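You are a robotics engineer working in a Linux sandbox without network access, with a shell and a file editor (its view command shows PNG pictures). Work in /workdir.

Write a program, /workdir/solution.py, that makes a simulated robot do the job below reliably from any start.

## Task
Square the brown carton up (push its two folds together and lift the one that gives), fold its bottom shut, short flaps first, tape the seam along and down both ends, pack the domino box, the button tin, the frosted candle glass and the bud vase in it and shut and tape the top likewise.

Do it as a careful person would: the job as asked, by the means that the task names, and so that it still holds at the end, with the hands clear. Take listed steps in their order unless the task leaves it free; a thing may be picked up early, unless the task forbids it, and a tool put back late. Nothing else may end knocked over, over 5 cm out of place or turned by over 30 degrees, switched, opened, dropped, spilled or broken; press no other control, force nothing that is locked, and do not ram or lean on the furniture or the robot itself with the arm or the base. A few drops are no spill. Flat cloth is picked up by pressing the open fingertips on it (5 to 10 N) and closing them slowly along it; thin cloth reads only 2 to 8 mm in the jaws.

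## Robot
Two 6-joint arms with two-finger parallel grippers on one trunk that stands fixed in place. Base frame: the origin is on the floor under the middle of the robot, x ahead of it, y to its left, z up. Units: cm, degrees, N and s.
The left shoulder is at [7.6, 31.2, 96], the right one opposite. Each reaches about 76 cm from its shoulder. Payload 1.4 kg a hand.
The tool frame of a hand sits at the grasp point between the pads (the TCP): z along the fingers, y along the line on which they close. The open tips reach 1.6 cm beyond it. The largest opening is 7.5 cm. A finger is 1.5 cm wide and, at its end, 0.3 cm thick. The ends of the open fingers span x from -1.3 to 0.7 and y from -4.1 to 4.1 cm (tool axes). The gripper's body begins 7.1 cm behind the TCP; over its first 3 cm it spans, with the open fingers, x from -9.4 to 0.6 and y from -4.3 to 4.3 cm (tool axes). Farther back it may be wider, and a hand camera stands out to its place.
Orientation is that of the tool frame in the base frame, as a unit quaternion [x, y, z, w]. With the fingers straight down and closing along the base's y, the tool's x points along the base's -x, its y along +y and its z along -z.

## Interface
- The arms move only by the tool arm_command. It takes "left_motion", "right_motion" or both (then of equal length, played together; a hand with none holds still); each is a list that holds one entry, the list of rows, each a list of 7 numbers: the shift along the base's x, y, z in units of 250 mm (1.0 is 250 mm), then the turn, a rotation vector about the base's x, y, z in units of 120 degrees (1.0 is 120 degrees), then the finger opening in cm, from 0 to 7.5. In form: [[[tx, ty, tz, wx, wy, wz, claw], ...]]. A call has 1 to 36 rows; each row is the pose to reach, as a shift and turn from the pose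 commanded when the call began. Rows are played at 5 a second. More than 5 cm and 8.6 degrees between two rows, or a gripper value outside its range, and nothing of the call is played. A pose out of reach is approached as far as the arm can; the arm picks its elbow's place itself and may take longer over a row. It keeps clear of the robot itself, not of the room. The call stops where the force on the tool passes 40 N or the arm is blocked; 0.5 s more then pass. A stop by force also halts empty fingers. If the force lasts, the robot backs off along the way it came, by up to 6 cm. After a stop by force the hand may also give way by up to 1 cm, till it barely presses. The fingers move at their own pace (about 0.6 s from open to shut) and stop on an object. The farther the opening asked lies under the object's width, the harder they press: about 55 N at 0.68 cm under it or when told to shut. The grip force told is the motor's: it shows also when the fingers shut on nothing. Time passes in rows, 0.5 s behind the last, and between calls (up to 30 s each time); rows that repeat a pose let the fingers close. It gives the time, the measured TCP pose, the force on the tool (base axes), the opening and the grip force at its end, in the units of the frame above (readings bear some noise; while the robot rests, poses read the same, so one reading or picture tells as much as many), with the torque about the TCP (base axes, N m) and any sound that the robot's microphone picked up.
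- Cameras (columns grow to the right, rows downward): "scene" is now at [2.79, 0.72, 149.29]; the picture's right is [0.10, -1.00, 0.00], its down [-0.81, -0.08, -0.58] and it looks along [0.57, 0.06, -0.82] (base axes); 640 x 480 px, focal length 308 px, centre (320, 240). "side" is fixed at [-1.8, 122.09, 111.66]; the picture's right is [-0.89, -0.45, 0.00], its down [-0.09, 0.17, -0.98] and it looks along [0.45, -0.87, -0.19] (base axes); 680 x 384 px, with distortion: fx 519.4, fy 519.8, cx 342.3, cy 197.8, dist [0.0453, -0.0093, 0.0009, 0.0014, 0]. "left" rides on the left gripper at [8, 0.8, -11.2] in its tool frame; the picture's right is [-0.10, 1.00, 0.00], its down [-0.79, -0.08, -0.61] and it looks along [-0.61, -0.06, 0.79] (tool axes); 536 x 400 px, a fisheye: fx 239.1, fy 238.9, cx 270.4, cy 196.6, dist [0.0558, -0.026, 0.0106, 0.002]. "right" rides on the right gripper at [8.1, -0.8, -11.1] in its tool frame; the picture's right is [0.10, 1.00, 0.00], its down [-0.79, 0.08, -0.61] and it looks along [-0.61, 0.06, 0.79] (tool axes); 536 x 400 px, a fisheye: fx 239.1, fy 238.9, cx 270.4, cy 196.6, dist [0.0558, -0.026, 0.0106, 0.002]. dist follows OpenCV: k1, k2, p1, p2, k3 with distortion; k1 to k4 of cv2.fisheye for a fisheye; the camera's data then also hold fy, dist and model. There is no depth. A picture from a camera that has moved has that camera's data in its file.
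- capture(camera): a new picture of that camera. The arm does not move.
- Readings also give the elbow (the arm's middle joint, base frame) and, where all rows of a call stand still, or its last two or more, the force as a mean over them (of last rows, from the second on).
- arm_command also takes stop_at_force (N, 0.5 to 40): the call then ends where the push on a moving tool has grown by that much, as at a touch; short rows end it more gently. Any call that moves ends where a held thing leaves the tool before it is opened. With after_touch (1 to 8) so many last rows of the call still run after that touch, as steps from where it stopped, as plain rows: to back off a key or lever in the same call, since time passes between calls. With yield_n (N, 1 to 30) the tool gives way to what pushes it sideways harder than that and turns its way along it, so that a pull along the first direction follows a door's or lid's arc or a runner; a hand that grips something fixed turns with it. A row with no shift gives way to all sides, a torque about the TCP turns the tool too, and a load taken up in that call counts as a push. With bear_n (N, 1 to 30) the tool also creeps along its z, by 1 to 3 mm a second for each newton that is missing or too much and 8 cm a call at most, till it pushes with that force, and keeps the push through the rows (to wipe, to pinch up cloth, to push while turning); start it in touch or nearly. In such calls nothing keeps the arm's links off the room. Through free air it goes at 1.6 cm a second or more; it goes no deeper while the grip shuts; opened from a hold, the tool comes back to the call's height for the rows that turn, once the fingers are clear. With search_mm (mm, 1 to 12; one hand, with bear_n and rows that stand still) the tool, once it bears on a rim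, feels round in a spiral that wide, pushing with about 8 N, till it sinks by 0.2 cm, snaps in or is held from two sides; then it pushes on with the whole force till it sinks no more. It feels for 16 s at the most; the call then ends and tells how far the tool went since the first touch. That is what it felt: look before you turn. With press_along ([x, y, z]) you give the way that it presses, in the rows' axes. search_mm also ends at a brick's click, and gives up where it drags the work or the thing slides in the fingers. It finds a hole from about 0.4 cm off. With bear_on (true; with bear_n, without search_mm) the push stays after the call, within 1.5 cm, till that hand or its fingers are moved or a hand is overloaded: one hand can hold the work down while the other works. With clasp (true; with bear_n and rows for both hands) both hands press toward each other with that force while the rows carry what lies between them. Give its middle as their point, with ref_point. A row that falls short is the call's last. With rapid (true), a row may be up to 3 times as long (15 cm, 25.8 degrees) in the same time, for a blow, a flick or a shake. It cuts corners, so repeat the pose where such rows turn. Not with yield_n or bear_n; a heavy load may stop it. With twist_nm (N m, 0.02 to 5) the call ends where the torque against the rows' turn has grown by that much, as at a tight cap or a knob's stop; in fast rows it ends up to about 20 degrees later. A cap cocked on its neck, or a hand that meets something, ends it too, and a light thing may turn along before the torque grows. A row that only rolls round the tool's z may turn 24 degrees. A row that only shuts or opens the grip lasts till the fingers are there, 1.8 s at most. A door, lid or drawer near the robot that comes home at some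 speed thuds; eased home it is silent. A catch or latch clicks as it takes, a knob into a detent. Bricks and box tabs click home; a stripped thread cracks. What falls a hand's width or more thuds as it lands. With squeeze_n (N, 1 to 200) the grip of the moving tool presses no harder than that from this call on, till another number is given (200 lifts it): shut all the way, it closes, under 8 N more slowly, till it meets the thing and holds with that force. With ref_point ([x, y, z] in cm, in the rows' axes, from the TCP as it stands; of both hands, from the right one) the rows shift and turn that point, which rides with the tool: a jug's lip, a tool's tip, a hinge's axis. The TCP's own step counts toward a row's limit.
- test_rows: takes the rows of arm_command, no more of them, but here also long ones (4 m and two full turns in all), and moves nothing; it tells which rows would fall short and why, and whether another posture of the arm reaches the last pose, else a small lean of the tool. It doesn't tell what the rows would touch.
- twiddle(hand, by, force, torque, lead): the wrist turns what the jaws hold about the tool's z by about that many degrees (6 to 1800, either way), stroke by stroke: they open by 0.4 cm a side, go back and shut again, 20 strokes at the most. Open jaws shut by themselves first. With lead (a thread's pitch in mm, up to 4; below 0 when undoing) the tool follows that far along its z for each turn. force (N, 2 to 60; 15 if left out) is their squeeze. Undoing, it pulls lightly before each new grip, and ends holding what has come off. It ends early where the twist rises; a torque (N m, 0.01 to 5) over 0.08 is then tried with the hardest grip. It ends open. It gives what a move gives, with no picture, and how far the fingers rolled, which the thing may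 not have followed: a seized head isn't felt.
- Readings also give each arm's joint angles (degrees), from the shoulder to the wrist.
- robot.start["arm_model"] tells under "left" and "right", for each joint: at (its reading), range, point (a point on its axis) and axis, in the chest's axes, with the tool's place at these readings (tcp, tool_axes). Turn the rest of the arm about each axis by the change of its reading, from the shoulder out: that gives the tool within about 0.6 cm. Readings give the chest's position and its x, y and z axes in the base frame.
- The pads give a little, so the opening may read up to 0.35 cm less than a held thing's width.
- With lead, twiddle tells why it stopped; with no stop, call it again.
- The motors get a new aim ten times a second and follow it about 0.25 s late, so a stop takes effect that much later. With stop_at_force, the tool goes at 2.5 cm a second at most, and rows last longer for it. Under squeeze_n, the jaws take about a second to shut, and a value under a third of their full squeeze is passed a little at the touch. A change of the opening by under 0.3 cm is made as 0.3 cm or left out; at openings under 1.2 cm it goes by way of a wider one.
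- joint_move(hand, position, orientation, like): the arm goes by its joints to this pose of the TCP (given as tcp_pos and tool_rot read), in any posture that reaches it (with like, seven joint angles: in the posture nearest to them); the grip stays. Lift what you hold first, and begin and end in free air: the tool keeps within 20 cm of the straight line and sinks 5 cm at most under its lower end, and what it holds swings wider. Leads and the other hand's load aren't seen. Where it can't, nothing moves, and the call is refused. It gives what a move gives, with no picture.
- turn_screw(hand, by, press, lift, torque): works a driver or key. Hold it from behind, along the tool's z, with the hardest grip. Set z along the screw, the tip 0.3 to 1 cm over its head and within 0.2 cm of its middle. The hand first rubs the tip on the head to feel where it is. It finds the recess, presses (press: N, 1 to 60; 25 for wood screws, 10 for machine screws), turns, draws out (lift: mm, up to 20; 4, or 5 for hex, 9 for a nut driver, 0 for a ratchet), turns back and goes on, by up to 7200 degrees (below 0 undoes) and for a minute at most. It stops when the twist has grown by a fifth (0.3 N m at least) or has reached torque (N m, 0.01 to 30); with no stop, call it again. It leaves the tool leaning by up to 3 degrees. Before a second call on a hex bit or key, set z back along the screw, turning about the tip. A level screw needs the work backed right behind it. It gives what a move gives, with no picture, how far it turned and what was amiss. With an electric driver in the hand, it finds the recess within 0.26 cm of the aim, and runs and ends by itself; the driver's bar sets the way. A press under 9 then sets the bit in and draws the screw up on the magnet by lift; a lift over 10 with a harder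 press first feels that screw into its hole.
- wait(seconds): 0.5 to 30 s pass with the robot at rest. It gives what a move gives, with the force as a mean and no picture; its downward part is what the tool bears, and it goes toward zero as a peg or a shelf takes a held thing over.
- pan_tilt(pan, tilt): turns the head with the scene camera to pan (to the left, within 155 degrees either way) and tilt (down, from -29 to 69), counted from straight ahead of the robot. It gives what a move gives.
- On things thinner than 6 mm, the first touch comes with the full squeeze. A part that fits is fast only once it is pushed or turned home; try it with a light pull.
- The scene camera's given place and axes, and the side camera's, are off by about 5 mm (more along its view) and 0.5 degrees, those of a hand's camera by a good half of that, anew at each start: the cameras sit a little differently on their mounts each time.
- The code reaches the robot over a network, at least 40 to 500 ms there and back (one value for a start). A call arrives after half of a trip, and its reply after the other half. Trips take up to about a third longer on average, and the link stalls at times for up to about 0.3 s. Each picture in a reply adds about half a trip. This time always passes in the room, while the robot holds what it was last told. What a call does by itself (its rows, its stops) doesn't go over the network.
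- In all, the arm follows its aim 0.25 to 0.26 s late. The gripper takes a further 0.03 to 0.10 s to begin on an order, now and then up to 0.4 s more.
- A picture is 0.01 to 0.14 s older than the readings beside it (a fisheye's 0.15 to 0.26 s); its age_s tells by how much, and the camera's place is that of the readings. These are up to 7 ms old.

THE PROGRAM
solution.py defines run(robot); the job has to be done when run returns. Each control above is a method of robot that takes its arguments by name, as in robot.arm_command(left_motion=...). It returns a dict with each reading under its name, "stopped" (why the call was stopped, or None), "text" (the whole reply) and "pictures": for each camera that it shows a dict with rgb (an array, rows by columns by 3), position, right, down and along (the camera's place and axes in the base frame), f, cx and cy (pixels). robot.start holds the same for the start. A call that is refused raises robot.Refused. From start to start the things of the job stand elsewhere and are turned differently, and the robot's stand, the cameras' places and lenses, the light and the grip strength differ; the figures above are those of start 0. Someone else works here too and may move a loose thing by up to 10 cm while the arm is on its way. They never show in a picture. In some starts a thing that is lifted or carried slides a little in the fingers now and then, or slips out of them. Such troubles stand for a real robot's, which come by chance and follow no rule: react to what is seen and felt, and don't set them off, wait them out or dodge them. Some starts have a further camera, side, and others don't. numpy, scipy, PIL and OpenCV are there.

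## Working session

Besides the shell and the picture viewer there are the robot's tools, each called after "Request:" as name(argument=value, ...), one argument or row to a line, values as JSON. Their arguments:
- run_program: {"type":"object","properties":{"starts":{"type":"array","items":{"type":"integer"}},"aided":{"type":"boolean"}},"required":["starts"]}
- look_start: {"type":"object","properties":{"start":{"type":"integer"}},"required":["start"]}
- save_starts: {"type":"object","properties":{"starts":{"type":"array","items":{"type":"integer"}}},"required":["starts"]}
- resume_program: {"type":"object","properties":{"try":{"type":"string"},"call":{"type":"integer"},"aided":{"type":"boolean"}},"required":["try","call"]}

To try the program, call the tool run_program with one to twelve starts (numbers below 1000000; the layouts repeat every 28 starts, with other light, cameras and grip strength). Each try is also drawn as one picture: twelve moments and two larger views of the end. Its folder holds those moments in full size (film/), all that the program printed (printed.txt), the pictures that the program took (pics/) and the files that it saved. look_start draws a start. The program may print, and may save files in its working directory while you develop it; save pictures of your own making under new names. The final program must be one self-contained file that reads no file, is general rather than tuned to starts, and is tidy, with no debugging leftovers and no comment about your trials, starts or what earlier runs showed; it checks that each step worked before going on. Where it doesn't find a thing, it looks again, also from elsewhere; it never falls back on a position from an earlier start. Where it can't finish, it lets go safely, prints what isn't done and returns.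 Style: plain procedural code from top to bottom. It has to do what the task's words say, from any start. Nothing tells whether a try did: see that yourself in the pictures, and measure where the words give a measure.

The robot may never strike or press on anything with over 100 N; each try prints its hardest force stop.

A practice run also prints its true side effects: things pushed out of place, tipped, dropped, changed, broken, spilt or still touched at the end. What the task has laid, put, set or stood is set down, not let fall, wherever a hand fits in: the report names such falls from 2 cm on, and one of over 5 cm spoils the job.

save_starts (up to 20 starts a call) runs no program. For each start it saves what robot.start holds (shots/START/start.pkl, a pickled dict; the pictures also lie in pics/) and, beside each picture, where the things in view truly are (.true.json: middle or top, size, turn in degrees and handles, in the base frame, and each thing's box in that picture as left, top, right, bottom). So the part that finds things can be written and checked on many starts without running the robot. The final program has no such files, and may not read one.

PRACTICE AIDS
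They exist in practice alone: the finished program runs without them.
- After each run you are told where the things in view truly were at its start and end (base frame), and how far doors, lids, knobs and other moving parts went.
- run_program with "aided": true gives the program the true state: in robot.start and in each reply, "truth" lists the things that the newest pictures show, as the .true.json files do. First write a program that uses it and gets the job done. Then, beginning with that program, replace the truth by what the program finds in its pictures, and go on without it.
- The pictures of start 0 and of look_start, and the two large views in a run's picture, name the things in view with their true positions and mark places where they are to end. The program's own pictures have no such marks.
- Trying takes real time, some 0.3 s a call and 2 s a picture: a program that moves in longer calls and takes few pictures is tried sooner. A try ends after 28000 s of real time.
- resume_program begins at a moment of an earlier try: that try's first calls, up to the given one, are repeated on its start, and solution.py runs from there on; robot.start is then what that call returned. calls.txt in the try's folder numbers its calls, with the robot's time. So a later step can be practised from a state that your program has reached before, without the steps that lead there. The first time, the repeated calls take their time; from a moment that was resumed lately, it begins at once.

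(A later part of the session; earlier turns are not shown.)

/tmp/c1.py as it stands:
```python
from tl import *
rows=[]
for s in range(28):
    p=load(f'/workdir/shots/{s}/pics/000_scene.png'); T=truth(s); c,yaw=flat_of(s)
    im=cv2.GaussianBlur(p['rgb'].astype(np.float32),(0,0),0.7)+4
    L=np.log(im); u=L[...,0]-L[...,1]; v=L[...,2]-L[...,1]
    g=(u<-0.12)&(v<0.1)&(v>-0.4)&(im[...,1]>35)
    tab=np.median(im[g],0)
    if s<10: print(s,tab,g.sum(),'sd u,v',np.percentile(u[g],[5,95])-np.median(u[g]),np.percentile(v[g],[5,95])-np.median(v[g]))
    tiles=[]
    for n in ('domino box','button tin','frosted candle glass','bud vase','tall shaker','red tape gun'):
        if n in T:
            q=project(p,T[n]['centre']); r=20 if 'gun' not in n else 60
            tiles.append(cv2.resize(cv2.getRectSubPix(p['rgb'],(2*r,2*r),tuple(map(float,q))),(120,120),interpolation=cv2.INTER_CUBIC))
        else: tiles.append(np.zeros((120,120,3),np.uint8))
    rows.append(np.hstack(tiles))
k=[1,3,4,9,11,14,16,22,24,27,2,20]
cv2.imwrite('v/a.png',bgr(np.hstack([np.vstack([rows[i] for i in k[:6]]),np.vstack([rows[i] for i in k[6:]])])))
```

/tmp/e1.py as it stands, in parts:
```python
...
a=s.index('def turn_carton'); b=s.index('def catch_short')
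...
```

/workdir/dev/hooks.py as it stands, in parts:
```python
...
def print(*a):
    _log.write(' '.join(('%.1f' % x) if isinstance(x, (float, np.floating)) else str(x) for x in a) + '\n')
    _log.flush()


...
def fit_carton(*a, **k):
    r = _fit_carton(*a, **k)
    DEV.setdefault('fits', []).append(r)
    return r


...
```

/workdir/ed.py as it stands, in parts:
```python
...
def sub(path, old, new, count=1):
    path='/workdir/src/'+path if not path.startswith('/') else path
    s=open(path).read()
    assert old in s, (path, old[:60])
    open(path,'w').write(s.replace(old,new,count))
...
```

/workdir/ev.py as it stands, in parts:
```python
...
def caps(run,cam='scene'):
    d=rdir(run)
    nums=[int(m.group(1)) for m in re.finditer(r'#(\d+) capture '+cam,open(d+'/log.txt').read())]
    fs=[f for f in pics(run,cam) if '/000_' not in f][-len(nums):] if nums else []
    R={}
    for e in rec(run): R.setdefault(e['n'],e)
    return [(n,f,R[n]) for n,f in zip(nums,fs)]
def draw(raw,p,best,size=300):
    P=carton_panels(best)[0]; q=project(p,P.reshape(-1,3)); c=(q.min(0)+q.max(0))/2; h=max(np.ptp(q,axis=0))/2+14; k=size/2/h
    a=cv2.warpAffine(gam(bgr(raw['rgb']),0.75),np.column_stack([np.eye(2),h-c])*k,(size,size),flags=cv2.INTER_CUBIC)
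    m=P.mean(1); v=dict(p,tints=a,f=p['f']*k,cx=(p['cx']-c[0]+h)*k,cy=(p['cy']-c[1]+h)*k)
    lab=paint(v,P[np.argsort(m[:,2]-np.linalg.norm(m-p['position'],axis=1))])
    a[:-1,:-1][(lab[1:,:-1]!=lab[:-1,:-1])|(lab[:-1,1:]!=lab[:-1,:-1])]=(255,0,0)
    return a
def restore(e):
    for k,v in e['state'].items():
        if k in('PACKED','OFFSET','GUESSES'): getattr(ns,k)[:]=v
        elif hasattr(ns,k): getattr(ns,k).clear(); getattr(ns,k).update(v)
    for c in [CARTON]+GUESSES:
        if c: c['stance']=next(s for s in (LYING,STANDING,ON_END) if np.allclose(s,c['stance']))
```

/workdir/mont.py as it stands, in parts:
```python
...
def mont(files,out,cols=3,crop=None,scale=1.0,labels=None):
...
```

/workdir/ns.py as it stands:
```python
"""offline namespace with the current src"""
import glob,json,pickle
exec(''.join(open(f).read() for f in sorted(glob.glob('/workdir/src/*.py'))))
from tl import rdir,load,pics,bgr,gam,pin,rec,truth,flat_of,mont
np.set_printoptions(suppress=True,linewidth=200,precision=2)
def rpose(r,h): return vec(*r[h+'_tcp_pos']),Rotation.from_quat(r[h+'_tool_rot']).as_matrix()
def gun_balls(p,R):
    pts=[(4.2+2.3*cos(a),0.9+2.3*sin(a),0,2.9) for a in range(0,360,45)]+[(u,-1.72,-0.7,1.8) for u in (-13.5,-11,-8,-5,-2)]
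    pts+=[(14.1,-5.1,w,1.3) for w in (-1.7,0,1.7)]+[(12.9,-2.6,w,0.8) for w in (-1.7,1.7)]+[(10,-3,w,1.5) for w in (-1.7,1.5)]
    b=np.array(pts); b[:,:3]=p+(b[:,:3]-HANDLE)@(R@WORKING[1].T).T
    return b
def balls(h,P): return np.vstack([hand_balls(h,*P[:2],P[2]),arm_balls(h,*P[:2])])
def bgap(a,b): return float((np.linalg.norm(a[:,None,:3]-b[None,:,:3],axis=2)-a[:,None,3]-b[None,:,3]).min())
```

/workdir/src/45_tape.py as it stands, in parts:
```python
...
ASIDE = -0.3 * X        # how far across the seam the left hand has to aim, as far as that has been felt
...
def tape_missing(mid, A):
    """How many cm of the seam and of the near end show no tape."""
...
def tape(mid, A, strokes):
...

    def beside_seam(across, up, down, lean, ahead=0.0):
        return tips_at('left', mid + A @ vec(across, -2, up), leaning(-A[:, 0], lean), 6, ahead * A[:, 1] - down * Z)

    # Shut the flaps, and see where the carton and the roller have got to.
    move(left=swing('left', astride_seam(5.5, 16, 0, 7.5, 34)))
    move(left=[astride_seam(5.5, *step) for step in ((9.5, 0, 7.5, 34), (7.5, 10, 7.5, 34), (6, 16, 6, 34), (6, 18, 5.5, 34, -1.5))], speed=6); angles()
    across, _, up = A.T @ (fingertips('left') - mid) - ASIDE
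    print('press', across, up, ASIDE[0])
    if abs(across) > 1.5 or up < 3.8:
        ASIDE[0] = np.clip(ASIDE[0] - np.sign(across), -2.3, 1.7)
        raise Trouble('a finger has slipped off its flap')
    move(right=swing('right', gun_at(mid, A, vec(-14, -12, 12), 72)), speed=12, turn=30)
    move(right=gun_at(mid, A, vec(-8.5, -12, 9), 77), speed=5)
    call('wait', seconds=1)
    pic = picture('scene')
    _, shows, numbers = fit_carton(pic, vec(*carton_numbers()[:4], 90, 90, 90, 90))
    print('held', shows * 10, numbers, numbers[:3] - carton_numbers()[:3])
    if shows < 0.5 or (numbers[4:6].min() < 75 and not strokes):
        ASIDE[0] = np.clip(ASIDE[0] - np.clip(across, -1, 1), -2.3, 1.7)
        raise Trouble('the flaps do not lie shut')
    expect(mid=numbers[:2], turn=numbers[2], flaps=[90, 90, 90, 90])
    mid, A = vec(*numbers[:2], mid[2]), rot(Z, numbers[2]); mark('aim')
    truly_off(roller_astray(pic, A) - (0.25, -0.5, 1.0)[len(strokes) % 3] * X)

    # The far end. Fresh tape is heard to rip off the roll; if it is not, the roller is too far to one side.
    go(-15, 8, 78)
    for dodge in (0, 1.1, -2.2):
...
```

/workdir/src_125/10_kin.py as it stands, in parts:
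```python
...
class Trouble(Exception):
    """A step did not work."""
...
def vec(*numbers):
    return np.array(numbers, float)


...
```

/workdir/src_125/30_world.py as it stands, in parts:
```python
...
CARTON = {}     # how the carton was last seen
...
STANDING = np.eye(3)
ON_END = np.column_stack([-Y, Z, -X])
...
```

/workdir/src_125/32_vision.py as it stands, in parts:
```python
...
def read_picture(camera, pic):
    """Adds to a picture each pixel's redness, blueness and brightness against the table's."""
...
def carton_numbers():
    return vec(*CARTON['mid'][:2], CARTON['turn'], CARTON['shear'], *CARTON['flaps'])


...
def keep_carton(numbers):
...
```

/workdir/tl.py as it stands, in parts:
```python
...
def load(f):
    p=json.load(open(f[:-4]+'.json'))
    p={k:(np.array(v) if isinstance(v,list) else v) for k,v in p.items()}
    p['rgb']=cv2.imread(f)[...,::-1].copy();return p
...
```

```bash
cd /workdir && cat dev/hooks.py dev/main.py dev/cal.py && cat ev.py
```

```text
# ================================================================ development hooks (not in the final program)
import json, pickle, traceback
np.set_printoptions(suppress=True, linewidth=250, precision=1)
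DEV = {'n': 0, 'truth': {}, 'fresh': {}}
_log = open('log.txt', 'w')
_print = print


def print(*a):
    _log.write(' '.join(('%.1f' % x) if isinstance(x, (float, np.floating)) else str(x) for x in a) + '\n')
    _log.flush()


def _note(r):
    if r.get('truth') is not None:
        DEV['fresh'] = {t['name']: t for t in r['truth']}
        DEV['truth'].update(DEV['fresh'])


_STATE = ('AIM', 'SENT', 'HEADING', 'LAG', 'WORLD', 'LOAD', 'EDGES', 'CARTON', 'PLACES', 'PACKED', 'GREEN', 'OFFSET', 'SIZE', 'TRIED', 'TAKEN', 'GUESSES', 'STEP', 'MISSED', 'ASIDE')
STEP = {'done': 0, 'at': 0}
_call = call


def _keep():
    with open('rec.pkl', 'ab') as f:
        pickle.dump({'n': DEV['n'], 'aim': AIM, 'r': {k: v for k, v in LINK['reply'].items() if k != 'pictures'}, 'truth': DEV['truth'], 'fresh': list(DEV['fresh']),
                     'state': {k: globals()[k] for k in _STATE if k in globals()}}, f)


def call(name, **kw):
    r = _call(name, **kw)
    DEV['n'] += 1
    _note(r)
    if name == 'arm_command':
        s = '#%d t=%.0f' % (DEV['n'], r['time'])
        for h in SIDE:
            if h + '_motion' in kw:
                p, R = pose(h)
                s += ' | %s %s e%s r%s F%s g%.2f' % (h[0].upper(), p, p - AIM[h][0], rotvec(R @ AIM[h][1].T).round(0), felt(h).round(0), opening(h))
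        extra = [l[:150] for l in r['text'].split('\n') if not l.startswith(('left_', 'right_', 'time', 'chest', 'head', 'left joints', 'right joints', 'stop'))]
        print(s, (r['stopped'] or '')[:90], extra or '')
    else:
        print('#%d %s %s' % (DEV['n'], name, kw.get('camera', '')))
        _keep()
    return r


_move = move


def move(*a, **kw):
    try:
        return _move(*a, **kw)
    finally:
        _keep()


def mark(tag):
    print('MARK', tag, DEV['n'], 't=%.0f' % LINK['reply']['time'])
    _keep()


def angles(tag=''):
    T = DEV['fresh']
    if not T:
        return
    f = lambda n: '%.0f' % T['brown carton ' + n]['now'] if 'brown carton ' + n in T else '-'
    w = [('%.1f' % (T[n]['now'] if 'back' not in n else 180 - T[n]['now'])) for n in T if 'wall' in n][:1]
    b = true_box() if 'brown carton' in T and 'brown carton back wall' in T else None
    if not w:
        return
    print('   ', tag, 'wall', *w, 'bot', *[f(s + ' bottom flap') for s in ('front', 'back', 'left', 'right')], *(['top'] + [f(s + ' top flap') for s in ('front', 'back', 'left', 'right')] if CARTON.get('shut') else []),
          *([b[0], b[1]] if b else []))


def true_box(near=0):
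    T = DEV['truth']
    if 'brown carton back wall' not in T or 'brown carton' not in T:
        return None
    a, b = vec(*T['brown carton']['centre']), vec(*T['brown carton back wall']['centre'])
    return (a + b) / 2, near + wrap(bearing(b - a) - near, 180)


def tell(*names):
    for n, t in sorted(DEV['truth'].items()):
        if any(k in n + '$' for k in names):
            print('   ', n, *[('%s=%s' % (k[0], t[k])) for k in ('centre', 'yaw', 'tilt', 'now') if k in t])


def snap(camera):
    return call('capture', camera=camera)['pictures'][camera]


def dev_begin(robot):
    begin(robot)
    _note(robot.start)
    if RESUME:
        import base64, zlib
        key = vec(*robot.start['left_tcp_pos'], *robot.start['right_tcp_pos'], robot.start['time'])
        e = pickle.loads(zlib.decompress(base64.b64decode(min(RESUME, key=lambda r: np.linalg.norm(key - r[0]))[1])))
        DEV['n'] = e['n']
        DEV['truth'] = {**e['truth'], **DEV['truth']}
        if 'state' in e:
            for k, v in e['state'].items():
                if k in ('PACKED', 'OFFSET', 'GUESSES', 'MISSED', 'ASIDE'):
                    globals()[k][:] = v
                elif k in globals():
                    globals()[k].update(v)
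        STEP['at'] = 0
        for c in [CARTON] + GUESSES:
            if c:
                c['stance'] = next(s for s in (LYING, STANDING, ON_END) if np.allclose(s, c['stance']))
        for h in SIDE:
            LOAD[h] = LOAD[h] if LOAD[h][0] else EMPTY


def wall(n):
    return vec(*DEV['truth']['brown carton' + n]['centre'])


def body():
    T = DEV['truth']
    if not all('brown carton' + n in T for n in ('', ' back wall', ' left wall', ' right wall')):
        return
    m = (wall('') + wall(' back wall')) / 2
    y = unit(wall(' back wall') - wall(''))
    fresh = [n for n in ('left', 'right') if 'brown carton %s wall' % n in DEV['fresh']]
    x = unit(m - wall(' left wall')) if 'right' not in fresh else unit(wall(' right wall') - m)
    print('    body', m, 'long', x.round(2).tolist(), 'across', y.round(2).tolist())


def roll_log(step, at, trim, words):
    print('ROLL', np.round(step, 1), '->', at, 'trim', trim, [words] if words else '')


_look = look


def look():
    shown = _look()
    T, out = DEV['fresh'], []
    for n in list(THINGS) + ['tall shaker', 'short shaker', 'tape gun']:
        t = T.get(n) or T.get('red ' + n)
        if n not in PACKED:
            e = '?' if not t or n not in WORLD else '%s%s' % ((WORLD[n][0][:2] - vec(*t['centre'][:2])).round(1).tolist(), '' if is_round(n) else ' %.0f' % wrap(WORLD[n][1] - t['yaw'], 360 if 'gun' in n else 180))
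            out.append('%s%s %s' % (n.split()[0 if 'shaker' in n else -1], '' if n in shown else ' UNSEEN', e))
    print('    look', '; '.join(out))
    return shown


_see_carton = see_carton
_fit_carton = fit_carton


def fit_carton(*a, **k):
    r = _fit_carton(*a, **k)
    DEV.setdefault('fits', []).append(r)
    return r


def see_carton():
    DEV['fits'] = []
    try:
        return _see_carton()
    finally:
        b = carton_error()
        print('    see', *['%.0f/%.2f' % f[:2] for f in DEV['fits'][:3]], '(%d)' % len(DEV['fits']), vec(*CARTON['mid']), 'turn', CARTON['turn'], 'shear', CARTON['shear'], 'flaps', np.round(CARTON['flaps']).tolist(),
              *(['ERR', *b] if b else []))
        if b:
            angles()


def carton_error():
    P = np.array([t['centre'] for n, t in DEV['fresh'].items() if 'carton' in n and 'inside' not in n])
    if len(P) < 3:
        return None
    M = carton_panels(carton_numbers())[0].mean(1)
    Q = M[np.linalg.norm(P[:, None] - M, axis=2).argmin(1)]
    p, q = (P - P.mean(0))[:, :2], (Q - Q.mean(0))[:, :2]
    return (Q - P).mean(0), np.degrees(np.arctan2((p[:, 0] * q[:, 1] - p[:, 1] * q[:, 0]).sum(), (p * q).sum())), 'max', np.linalg.norm(Q - P, axis=1).max()


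_insist = insist


def insist(tries, step, *a):
    STEP['at'] += 1
    if STEP['at'] <= STEP['done']:
        return True
    if STEP['at'] > DEV.get('last', 99):
        raise SystemError('stop')
    def logged(*a):
        mark('%d %s %s' % (STEP['at'], step.__name__, a[0] if a and isinstance(a[0], str) else ''))
        try:
            return step(*a)
        except Trouble as t:
            _print('%s t=%.0f: %s' % (step.__name__, LINK['reply']['time'], str(t)[:70]))
            print('IN', ' '.join('%s:%d' % (f.name, f.lineno) for f in traceback.extract_tb(t.__traceback__)[1:-2]))
            raise
    ok = _insist(tries, logged, *a)
    if ok:
        STEP['done'] = STEP['at']
    else:
        _print('GAVE UP', step.__name__)
    return ok


def guarded(job):
    def run(robot):
        try:
            job(robot)
        except Exception:
            print(traceback.format_exc())
            _print(traceback.format_exc().split('\n')[-2][-150:])
        finally:
            print('END', DEV['n'], 't=%.0f' % LINK['reply']['time'])
    return run


run = guarded(run)


def job(robot):
    dev_begin(robot)
    rest('left', 'right')
    call('pan_tilt', pan=0, tilt=55)
    look_for('carton')
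    rng = np.random.default_rng(1)
    for hand in ('right', 'left'):
        s = SIDE[hand]
        n = 0
        while n < 30:
            p = vec(rng.uniform(28, 56), s * rng.uniform(-8, 32), rng.uniform(90, 100))
            R = leaning(rot(Z, rng.uniform(-100, 100)) @ X, rng.uniform(0, 50)) @ rot(Z, rng.uniform(-30, 30))
            cam, look_ = p + R @ vec(8, 0, -11), R @ vec(-0.61, 0, 0.79)
            to = unit(vec(52, 0, 76) - cam)
            balls = np.vstack([hand_balls(hand, p, R, 7.5), arm_balls(hand, p, R)])
            if room(hand, p, R) < 8 or to @ look_ < 0.8 or (balls[:, 2] - balls[:, 3]).min() < 87 or gap_to_trunk(balls[:-17]) < 2 or balls[:, 0].max() > 60:
                continue
            n += 1
            try:
                move(**{hand: swing(hand, (p, R, 7.5))})
                call('wait', seconds=0.5)
                snap(hand)
            except Trouble as t:
                print('Trouble', t)
        rest(hand)


run = guarded(job)
import ns,re; from ns import *
def caps(run,cam='scene'):
    d=rdir(run)
    nums=[int(m.group(1)) for m in re.finditer(r'#(\d+) capture '+cam,open(d+'/log.txt').read())]
    fs=[f for f in pics(run,cam) if '/000_' not in f][-len(nums):] if nums else []
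    R={}
    for e in rec(run): R.setdefault(e['n'],e)
    return [(n,f,R[n]) for n,f in zip(nums,fs)]
def draw(raw,p,best,size=300):
    P=carton_panels(best)[0]; q=project(p,P.reshape(-1,3)); c=(q.min(0)+q.max(0))/2; h=max(np.ptp(q,axis=0))/2+14; k=size/2/h
    a=cv2.warpAffine(gam(bgr(raw['rgb']),0.75),np.column_stack([np.eye(2),h-c])*k,(size,size),flags=cv2.INTER_CUBIC)
    m=P.mean(1); v=dict(p,tints=a,f=p['f']*k,cx=(p['cx']-c[0]+h)*k,cy=(p['cy']-c[1]+h)*k)
    lab=paint(v,P[np.argsort(m[:,2]-np.linalg.norm(m-p['position'],axis=1))])
    a[:-1,:-1][(lab[1:,:-1]!=lab[:-1,:-1])|(lab[:-1,1:]!=lab[:-1,:-1])]=(255,0,0)
    return a
def restore(e):
    for k,v in e['state'].items():
        if k in('PACKED','OFFSET','GUESSES'): getattr(ns,k)[:]=v
        elif hasattr(ns,k): getattr(ns,k).clear(); getattr(ns,k).update(v)
    for c in [CARTON]+GUESSES:
        if c: c['stance']=next(s for s in (LYING,STANDING,ON_END) if np.allclose(s,c['stance']))
```

```bash
cd /workdir && cat ed.py ns.py tl.py c1.py | head -150; cat py
```

```text
import re
def sub(path, old, new, count=1):
    path='/workdir/src/'+path if not path.startswith('/') else path
    s=open(path).read()
    assert old in s, (path, old[:60])
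    open(path,'w').write(s.replace(old,new,count))
def subfn(path, name, new):
    path='/workdir/src/'+path if not path.startswith('/') else path
    s=open(path).read()
    m=re.search(r'^def %s\(.*?(?=^def |^# -----|^[A-Z_]+ = |\Z)'%name, s, re.S|re.M)
    assert m, name
    last=m.end()==len(s)
    s=s[:m.start()]+(new.strip('\n')+'\n\n\n' if new else '')+s[m.end():]
    open(path,'w').write(s.rstrip('\n')+'\n')
"""offline namespace with the current src"""
import glob,json,pickle
exec(''.join(open(f).read() for f in sorted(glob.glob('/workdir/src/*.py'))))
from tl import rdir,load,pics,bgr,gam,pin,rec,truth,flat_of,mont
np.set_printoptions(suppress=True,linewidth=200,precision=2)
def rpose(r,h): return vec(*r[h+'_tcp_pos']),Rotation.from_quat(r[h+'_tool_rot']).as_matrix()
def gun_balls(p,R):
    pts=[(4.2+2.3*cos(a),0.9+2.3*sin(a),0,2.9) for a in range(0,360,45)]+[(u,-1.72,-0.7,1.8) for u in (-13.5,-11,-8,-5,-2)]
    pts+=[(14.1,-5.1,w,1.3) for w in (-1.7,0,1.7)]+[(12.9,-2.6,w,0.8) for w in (-1.7,1.7)]+[(10,-3,w,1.5) for w in (-1.7,1.5)]
    b=np.array(pts); b[:,:3]=p+(b[:,:3]-HANDLE)@(R@WORKING[1].T).T
    return b
def balls(h,P): return np.vstack([hand_balls(h,*P[:2],P[2]),arm_balls(h,*P[:2])])
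def bgap(a,b): return float((np.linalg.norm(a[:,None,:3]-b[None,:,:3],axis=2)-a[:,None,3]-b[None,:,3]).min())
import json,glob,cv2,numpy as np,pickle
exec(open('/workdir/dev/kin.py').read());exec(open('/workdir/dev/cam.py').read())
from mont import mont
np.set_printoptions(suppress=True,linewidth=200,precision=2)
def load(f):
    p=json.load(open(f[:-4]+'.json'))
    p={k:(np.array(v) if isinstance(v,list) else v) for k,v in p.items()}
    p['rgb']=cv2.imread(f)[...,::-1].copy();return p
def rdir(run):
    import os
    return f'/workdir/runs/{run}' if os.path.isdir(f'/workdir/runs/{run}') else sorted(glob.glob(f'/workdir/runs/{run}*'))[0]
def pics(run,cam=''):
    return sorted(glob.glob(f'{rdir(run)}/pics/*{cam}.png'),key=lambda f:int(f.split('/')[-1].split('_')[0]))
def bgr(a): return np.ascontiguousarray(a[...,::-1])
def gam(a,g=0.6): return (255*(a/255.)**g).astype(np.uint8)
def pin(p,target,fov=30,n=400,up=Z):
    a=unit(np.asarray(target,float)-p['position']);u=unit(np.cross(a,up));v=np.cross(a,u)
    s=np.linspace(-1,1,n)*np.tan(np.radians(fov/2))
    return plane_view(p,p['position']+a,u,v,s,s)
def rec(run):
    f=open(rdir(run)+'/rec.pkl','rb');o=[]
    while 1:
        try:o.append(pickle.load(f))
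        except EOFError: return o
def trace(run,a=0,b=999,names=('left wall',)):
    for e in rec(run):
        if a<=e['n']<=b:
            r=e['r'];T=e['truth'];c=T.get('brown carton',{})
            print(e['n'],r['time'],'L',r['left_tcp_pos'],r['left_force'],'R',r['right_tcp_pos'],r['right_force'],[T.get('brown carton '+n,{}).get('now') for n in names],c.get('centre'),c.get('yaw'),c.get('tilt'))
def truth(s):
    T={}
    for f in glob.glob(f'/workdir/shots/{s}/pics/*.true.json'):
        t=json.load(open(f))
        for e in (t if isinstance(t,list) else t['things']): T[e['name']]=e
    return T
def flat_of(s):
    """middle of the front wall and its yaw"""
    T=truth(s)
    if 'brown carton' in T: return np.array(T['brown carton']['centre']),T['brown carton']['yaw']
    offs={'front bottom flap':(0,-8.9),'front top flap':(0,8.85),'left wall':(-3.5,0),'back wall':(15,0),'back bottom flap':(15,-8.85),'back top flap':(15,8.9),'left bottom flap':(-3.5,-8.5),'right bottom flap':(18.5,-8.6)}
    a=[(offs[k[13:]],t['centre'][:2]) for k,t in T.items() if k[13:] in offs]
    P=np.array([x[0] for x in a]);Q=np.array([x[1] for x in a])
    p,q=P-P.mean(0),Q-Q.mean(0)
    yaw=np.degrees(np.arctan2((p[:,0]*q[:,1]-p[:,1]*q[:,0]).sum(),(p*q).sum()))
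    c=Q.mean(0)-rot(Z,yaw)[:2,:2]@P.mean(0)
    return np.array([*c,74.2]),yaw
from ev import *
import sys
run=sys.argv[1]; ims=[]
for cam in('right','left'):
  for n,f,e in caps(run,cam)[:30:8]:
    raw=load(f); a=gam(bgr(raw['rgb']),0.75).copy()
    for k in e['fresh']:
        t=e['truth'][k]
        if 'box' in t and 'carton' not in k: l,tp,r,b=t['box']; cv2.rectangle(a,(l,tp),(r,b),(0,0,255),1)
    ims.append(a)
mont(ims,'v/a.png',4)
#!/bin/bash
cd /workdir; PYTHONPATH=$PYTHONPATH:/workdir exec python "$@"
```

```bash
cd /workdir && cat > e_tmp.py <<'EOF'
from ed import *
sub('45_tape.py', """    print('press', across, up, ASIDE[0])
    if abs(across) > 1.5 or up < 3.8:
        ASIDE[0] = np.clip(ASIDE[0] - np.sign(across), -2.3, 1.7)
        raise Trouble('a finger has slipped off its flap')
""", """    print('press', across, up, ASIDE[0])
""")
sub('45_tape.py', """    if shows < 0.5 or (numbers[4:6].min() < 75 and not strokes):
""", """    if shows < 0.2 or (not strokes and (abs(across) > 2.2 or up < 3.8 or numbers[4:6].min() < 62)):
""")
EOF
python e_tmp.py; grep -v '^#' runs/125_start49/log.txt | grep -n -A60 'MARK 14' | cut -c1-220 | head -70
```

```text
292:MARK 14 turn_over  332 t=556
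293-    see 5836/0.98 (1) [49.8 -0.5 86.6] turn 79.0 shear -2.0 flaps [90.0, 78.0, 90.0, 90.0] ERR [0.1 0.1 0.2] -0.7 max 0.8
294-     wall 88.2 bot 90 - 92 - [49.6 -0.6 86.6] 77.6
295-    body [49.8 -0.5 86.7] long [0.98, -0.17, -0.0] across [0.2, 0.98, -0.01]
296-    body [48.5 -2.3 86.6] long [1.0, -0.02, 0.0] across [0.05, 1.0, 0.0]
297-    body [48.5 -2.5 86.6] long [1.0, -0.02, 0.0] across [0.05, 1.0, 0.0]
298:MARK 14 turn_over  339 t=571
299-    see 5982/0.98 5977/0.98 (2) [48.6 -2.5 86.6] turn 88.2 shear -2.0 flaps [86.0, 78.0, 90.0, 90.0] ERR [-0.   0.   0.3] -1.8 max 0.8
300-     wall 88.2 bot 90 - 91 -
301-    body [50.  -2.7 86.6] long [1.0, -0.07, -0.02] across [0.24, 0.97, 0.0]
302-    body [49.8 -2.5 87.8] long [0.92, -0.1, -0.39] across [0.21, 0.97, 0.15]
303-    body [49.8 -2.5 88.5] long [0.72, -0.12, -0.69] across [0.2, 0.95, 0.23]
304-    body [49.1 -2.4 88.5] long [0.56, -0.11, -0.82] across [0.12, 0.96, 0.24]
305-    body [49.2 -1.9 88.4] long [0.51, -0.08, -0.85] across [0.12, 0.97, 0.21]
306-    body [49.4 -1.7 88.2] long [0.39, -0.05, -0.92] across [0.15, 0.97, 0.18]
307-    body [50.4 -1.8 87.8] long [0.21, -0.04, -0.98] across [0.26, 0.96, 0.13]
308-IN turn_over:1740 tip_over:1165 go:1156
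309-Trouble: stopped in row 1 (right hand): the held thing left the tool; the commanded pose is now the measured one
310:MARK 14 turn_over  354 t=597
311-    see 2142/0.39 4469/0.88 (2) [55.1 -1.7 86.6] turn 89.5 shear -2.0 flaps [80.0, 76.0, 106.0, 90.0] ERR [ 3.5 -0.4  1.3] -19.7 max 7.2
312-    body [57.8 -1.7 85.3] long [-0.0, 0.04, -1.0] across [-0.01, 1.0, 0.01]
313-    body [54.  -2.5 85.7] long [0.09, 0.04, -1.0] across [0.03, 1.0, 0.0]
314-    body [52.5 -1.7 85.3] long [-0.0, 0.03, -1.0] across [-0.01, 1.0, 0.01]
315:MARK 14 turn_over  363 t=616
316-    see 4669/0.82 4420/0.31 4413/0.35 (10) [49.9 -1.9 86.6] turn 90.1 shear -2.0 flaps [77.0, 74.0, 108.0, 90.0] ERR [ 1.9 -0.2 -0.6] -14.6 max 6.7
317-    body [52.5 -1.6 85.5] long [-0.0, 0.03, -1.0] across [-0.01, 1.0, -0.01]
318-    body [50.6 -2.2 86.2] long [-0.53, 0.07, -0.84] across [0.08, 1.0, -0.01]
319-    body [43.5 -0.4 79.5] long [-0.99, 0.12, 0.0] across [0.08, 1.0, -0.04]
320-    body [43.4 -0.9 79.2] long [-0.99, 0.12, 0.0] across [0.09, 1.0, 0.01]
321-    body [43.4 -0.9 79.2] long [-0.99, 0.12, 0.0] across [0.09, 1.0, 0.01]
322-    body [43.4 -0.9 79.2] long [-0.99, 0.12, 0.0] across [0.09, 1.0, 0.01]
323-    body [43.4 -0.9 79.2] long [-0.99, 0.12, 0.0] across [0.09, 1.0, 0.01]
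324-    body [44.4  1.3 79.2] long [-1.0, -0.01, 0.0] across [-0.05, 1.0, 0.01]
325:MARK 14 turn_over  376 t=641
326-    see 5091/0.86 5332/0.95 (2) [44.4  1.4 86.6] turn 90.1 shear -2.0 flaps [92.0, 74.0, 96.0, 90.0] ERR [ 0.   0.1 -1.4] -3.4 max 1.8
327-     wall 87.9 bot - - - - [44.4  1.3 79.2] -87.4
328-    body [44.4  1.5 79.5] long [-1.0, -0.0, 0.01] across [-0.05, 1.0, 0.01]
329-    body [48.  -2.4 79.2] long [-1.0, 0.04, 0.0] across [0.01, 1.0, 0.01]
330-    body [48.  -2.4 79.2] long [-1.0, 0.04, 0.0] across [0.01, 1.0, 0.01]
331:MARK 14 turn_over  383 t=656
332-    see 5300/0.94 5297/0.95 (2) [48.6 -2.4 86.6] turn 86.5 shear -2.0 flaps [83.0, 74.0, 96.0, 90.0] ERR [ 0.4  0.  -1.4] -3.8 max 2.1
333-    body [51.2 -3.2 79.3] long [-0.99, 0.12, 0.0] across [0.08, 1.0, -0.02]
334-    body [48.9 -3.  82.1] long [-0.96, 0.15, 0.23] across [0.1, 0.99, -0.06]
335-    body [46.3 -2.5 84.6] long [-0.83, 0.16, 0.54] across [0.12, 0.99, -0.05]
336-    body [43.  -1.7 85.8] long [-0.63, 0.14, 0.77] across [0.16, 0.99, -0.02]
337-    body [43.6 -1.4 85.8] long [-0.62, 0.11, 0.78] across [0.12, 0.99, 0.0]
338-    body [44.4 -1.5 86. ] long [-0.57, 0.09, 0.82] across [0.08, 1.0, 0.0]
339-    body [44.2 -1.5 86. ] long [-0.57, 0.08, 0.81] across [0.08, 1.0, -0.01]
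340-IN turn_over:1740 tip_over:1165 go:1156
341-Trouble: stopped in row 6 (right hand): the held thing left the tool; the commanded pose is now the measured one
342:MARK 14 turn_over  397 t=682
343-    see 4066/0.99 4827/0.99 (2) [58.9 -3.  86.6] turn 90.8 shear -2.0 flaps [83.0, 74.0, 98.0, 90.0]
344-IN turn_over:1738 in_place:1668 steer:1144
345-Trouble: stopped in row 16 (left hand): the arm was blocked (hand on something outside); the commanded pose is now the measured one
346:MARK 14 turn_over  402 t=693
347-    see 4698/0.99 5089/0.99 (2) [59.3 -3.8 86.6] turn 90.1 shear -2.0 flaps [88.0, 80.0, 98.0, 90.0] ERR [3.1 1.3 0.2] 3.4 max 6.1
348-    body [54.2 -4.9 85.6] long [0.05, 0.04, 1.0] across [0.0, 1.0, 0.0]
349-    body [46.5 -2.8 85.3] long [0.0, 0.03, 1.0] across [0.09, 1.0, -0.01]
350-    body [44.8 -2.7 85.3] long [0.01, 0.03, 1.0] across [0.13, 0.99, -0.01]
351:MARK 14 turn_over  409 t=710
352-    see 5553/0.86 5265/0.78 (2) [51.  -3.  86.6] turn 83.9 shear -2.0 flaps [88.0, 88.0, 98.0, 90.0] ERR [ 2.   0.6 -0.4] -13.6 max 6.4
353-     wall 88.1 bot 90 - - 90 [44.8 -2.7 85.3] 82.6
354-    body [45.8 -2.9 85.7] long [0.09, 0.03, 1.0] across [0.08, 1.0, 0.0]
355-    body [44.8 -2.9 85.3] long [0.0, 0.03, 1.0] across [0.09, 1.0, -0.01]
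356-IN turn_over:1738 in_place:1668 steer:1147 go:1143
357-Trouble: stopped in row 7 (left hand): the held thing left the tool; the commanded pose is now the measured one
358:MARK 14 turn_over  416 t=727
359-    see 5753/0.86 5757/0.86 (2) [49.3 -1.4 86.6] turn 88.9 shear -2.0 flaps [88.0, 88.0, 98.0, 90.0] ERR [ 1.7  0.1 -0.2] -7.1 max 6.7
360-     wall 88.1 bot 90 90 - 90 [43.  -1.6 85.3] 88.1
361-    body [45.2 -1.5 85.3] long [0.0, 0.04, 1.0] across [0.18, 0.98, -0.01]
```

```bash
cd /workdir && cat > t30.py <<'EOF'
from ev import *
import time
ims=[]
for n,f,e in caps('125_start49'):
    if n in (355,364,377,384,398,403,410,417):
        restore(e); raw=load(f); pic=read_picture('scene',raw)
        base=dict(CARTON); turn=88
        out=[]
        for nm,g in (('up',dict(stance=STANDING,shut=False,turn=88,flaps=[90]*4)),('end',dict(stance=ON_END,shut=True,turn=0,flaps=[0]*4)),('upr',dict(stance=STANDING,shut=True,turn=88,flaps=[0]*4)),('upr0',dict(stance=STANDING,shut=True,turn=0,flaps=[0]*4))):
            fits=[];t=time.time()
            for dx in (0,-7,7):
                CARTON.update(base); CARTON.update(g); CARTON['mid']=vec(48,-2.5,0)
                fits.append(fit_carton(pic,carton_numbers()+vec(dx,0,0,0,0,0,0,0)))
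            b=max(fits,key=lambda f:f[0])
            ims.append(draw(raw,pic,b[2],220))
            if nm=='up':
                mid,A=keep_carton(b[2]); tm=tape_missing(mid,A)
            out.append('%s %.0f/%.2f %s'%(nm,b[0],b[1],b[2].round(0)))
        print(n,tm,*out,sep='\n   ')
mont(ims,'v/a.png',8)
EOF
./py t30.py
```

```text
Traceback (most recent call last):
  File "/workdir/t30.py", line 6, in <module>
    restore(e); raw=load(f); pic=read_picture('scene',raw)
    ~~~~~~~^^^
  File "/workdir/ev.py", line 19, in restore
    elif hasattr(ns,k): getattr(ns,k).clear(); getattr(ns,k).update(v)
                                               ^^^^^^^^^^^^^^^^^^^^
AttributeError: 'list' object has no attribute 'update'
```

```bash
cd /workdir && sed -i "s/if k in('PACKED','OFFSET','GUESSES')/if k in('PACKED','OFFSET','GUESSES','MISSED','ASIDE')/" ev.py && time ./py t30.py
```

```text
Traceback (most recent call last):
  File "/workdir/t30.py", line 17, in <module>
    mid,A=keep_carton(b[2]); tm=tape_missing(mid,A)
                                ~~~~~~~~~~~~^^^^^^^
  File "<string>", line 1237, in tape_missing
  File "<string>", line 414, in picture
  File "<string>", line 202, in call
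KeyError: 'robot'

real	0m1.601s
user	0m1.673s
sys	0m0.092s
```

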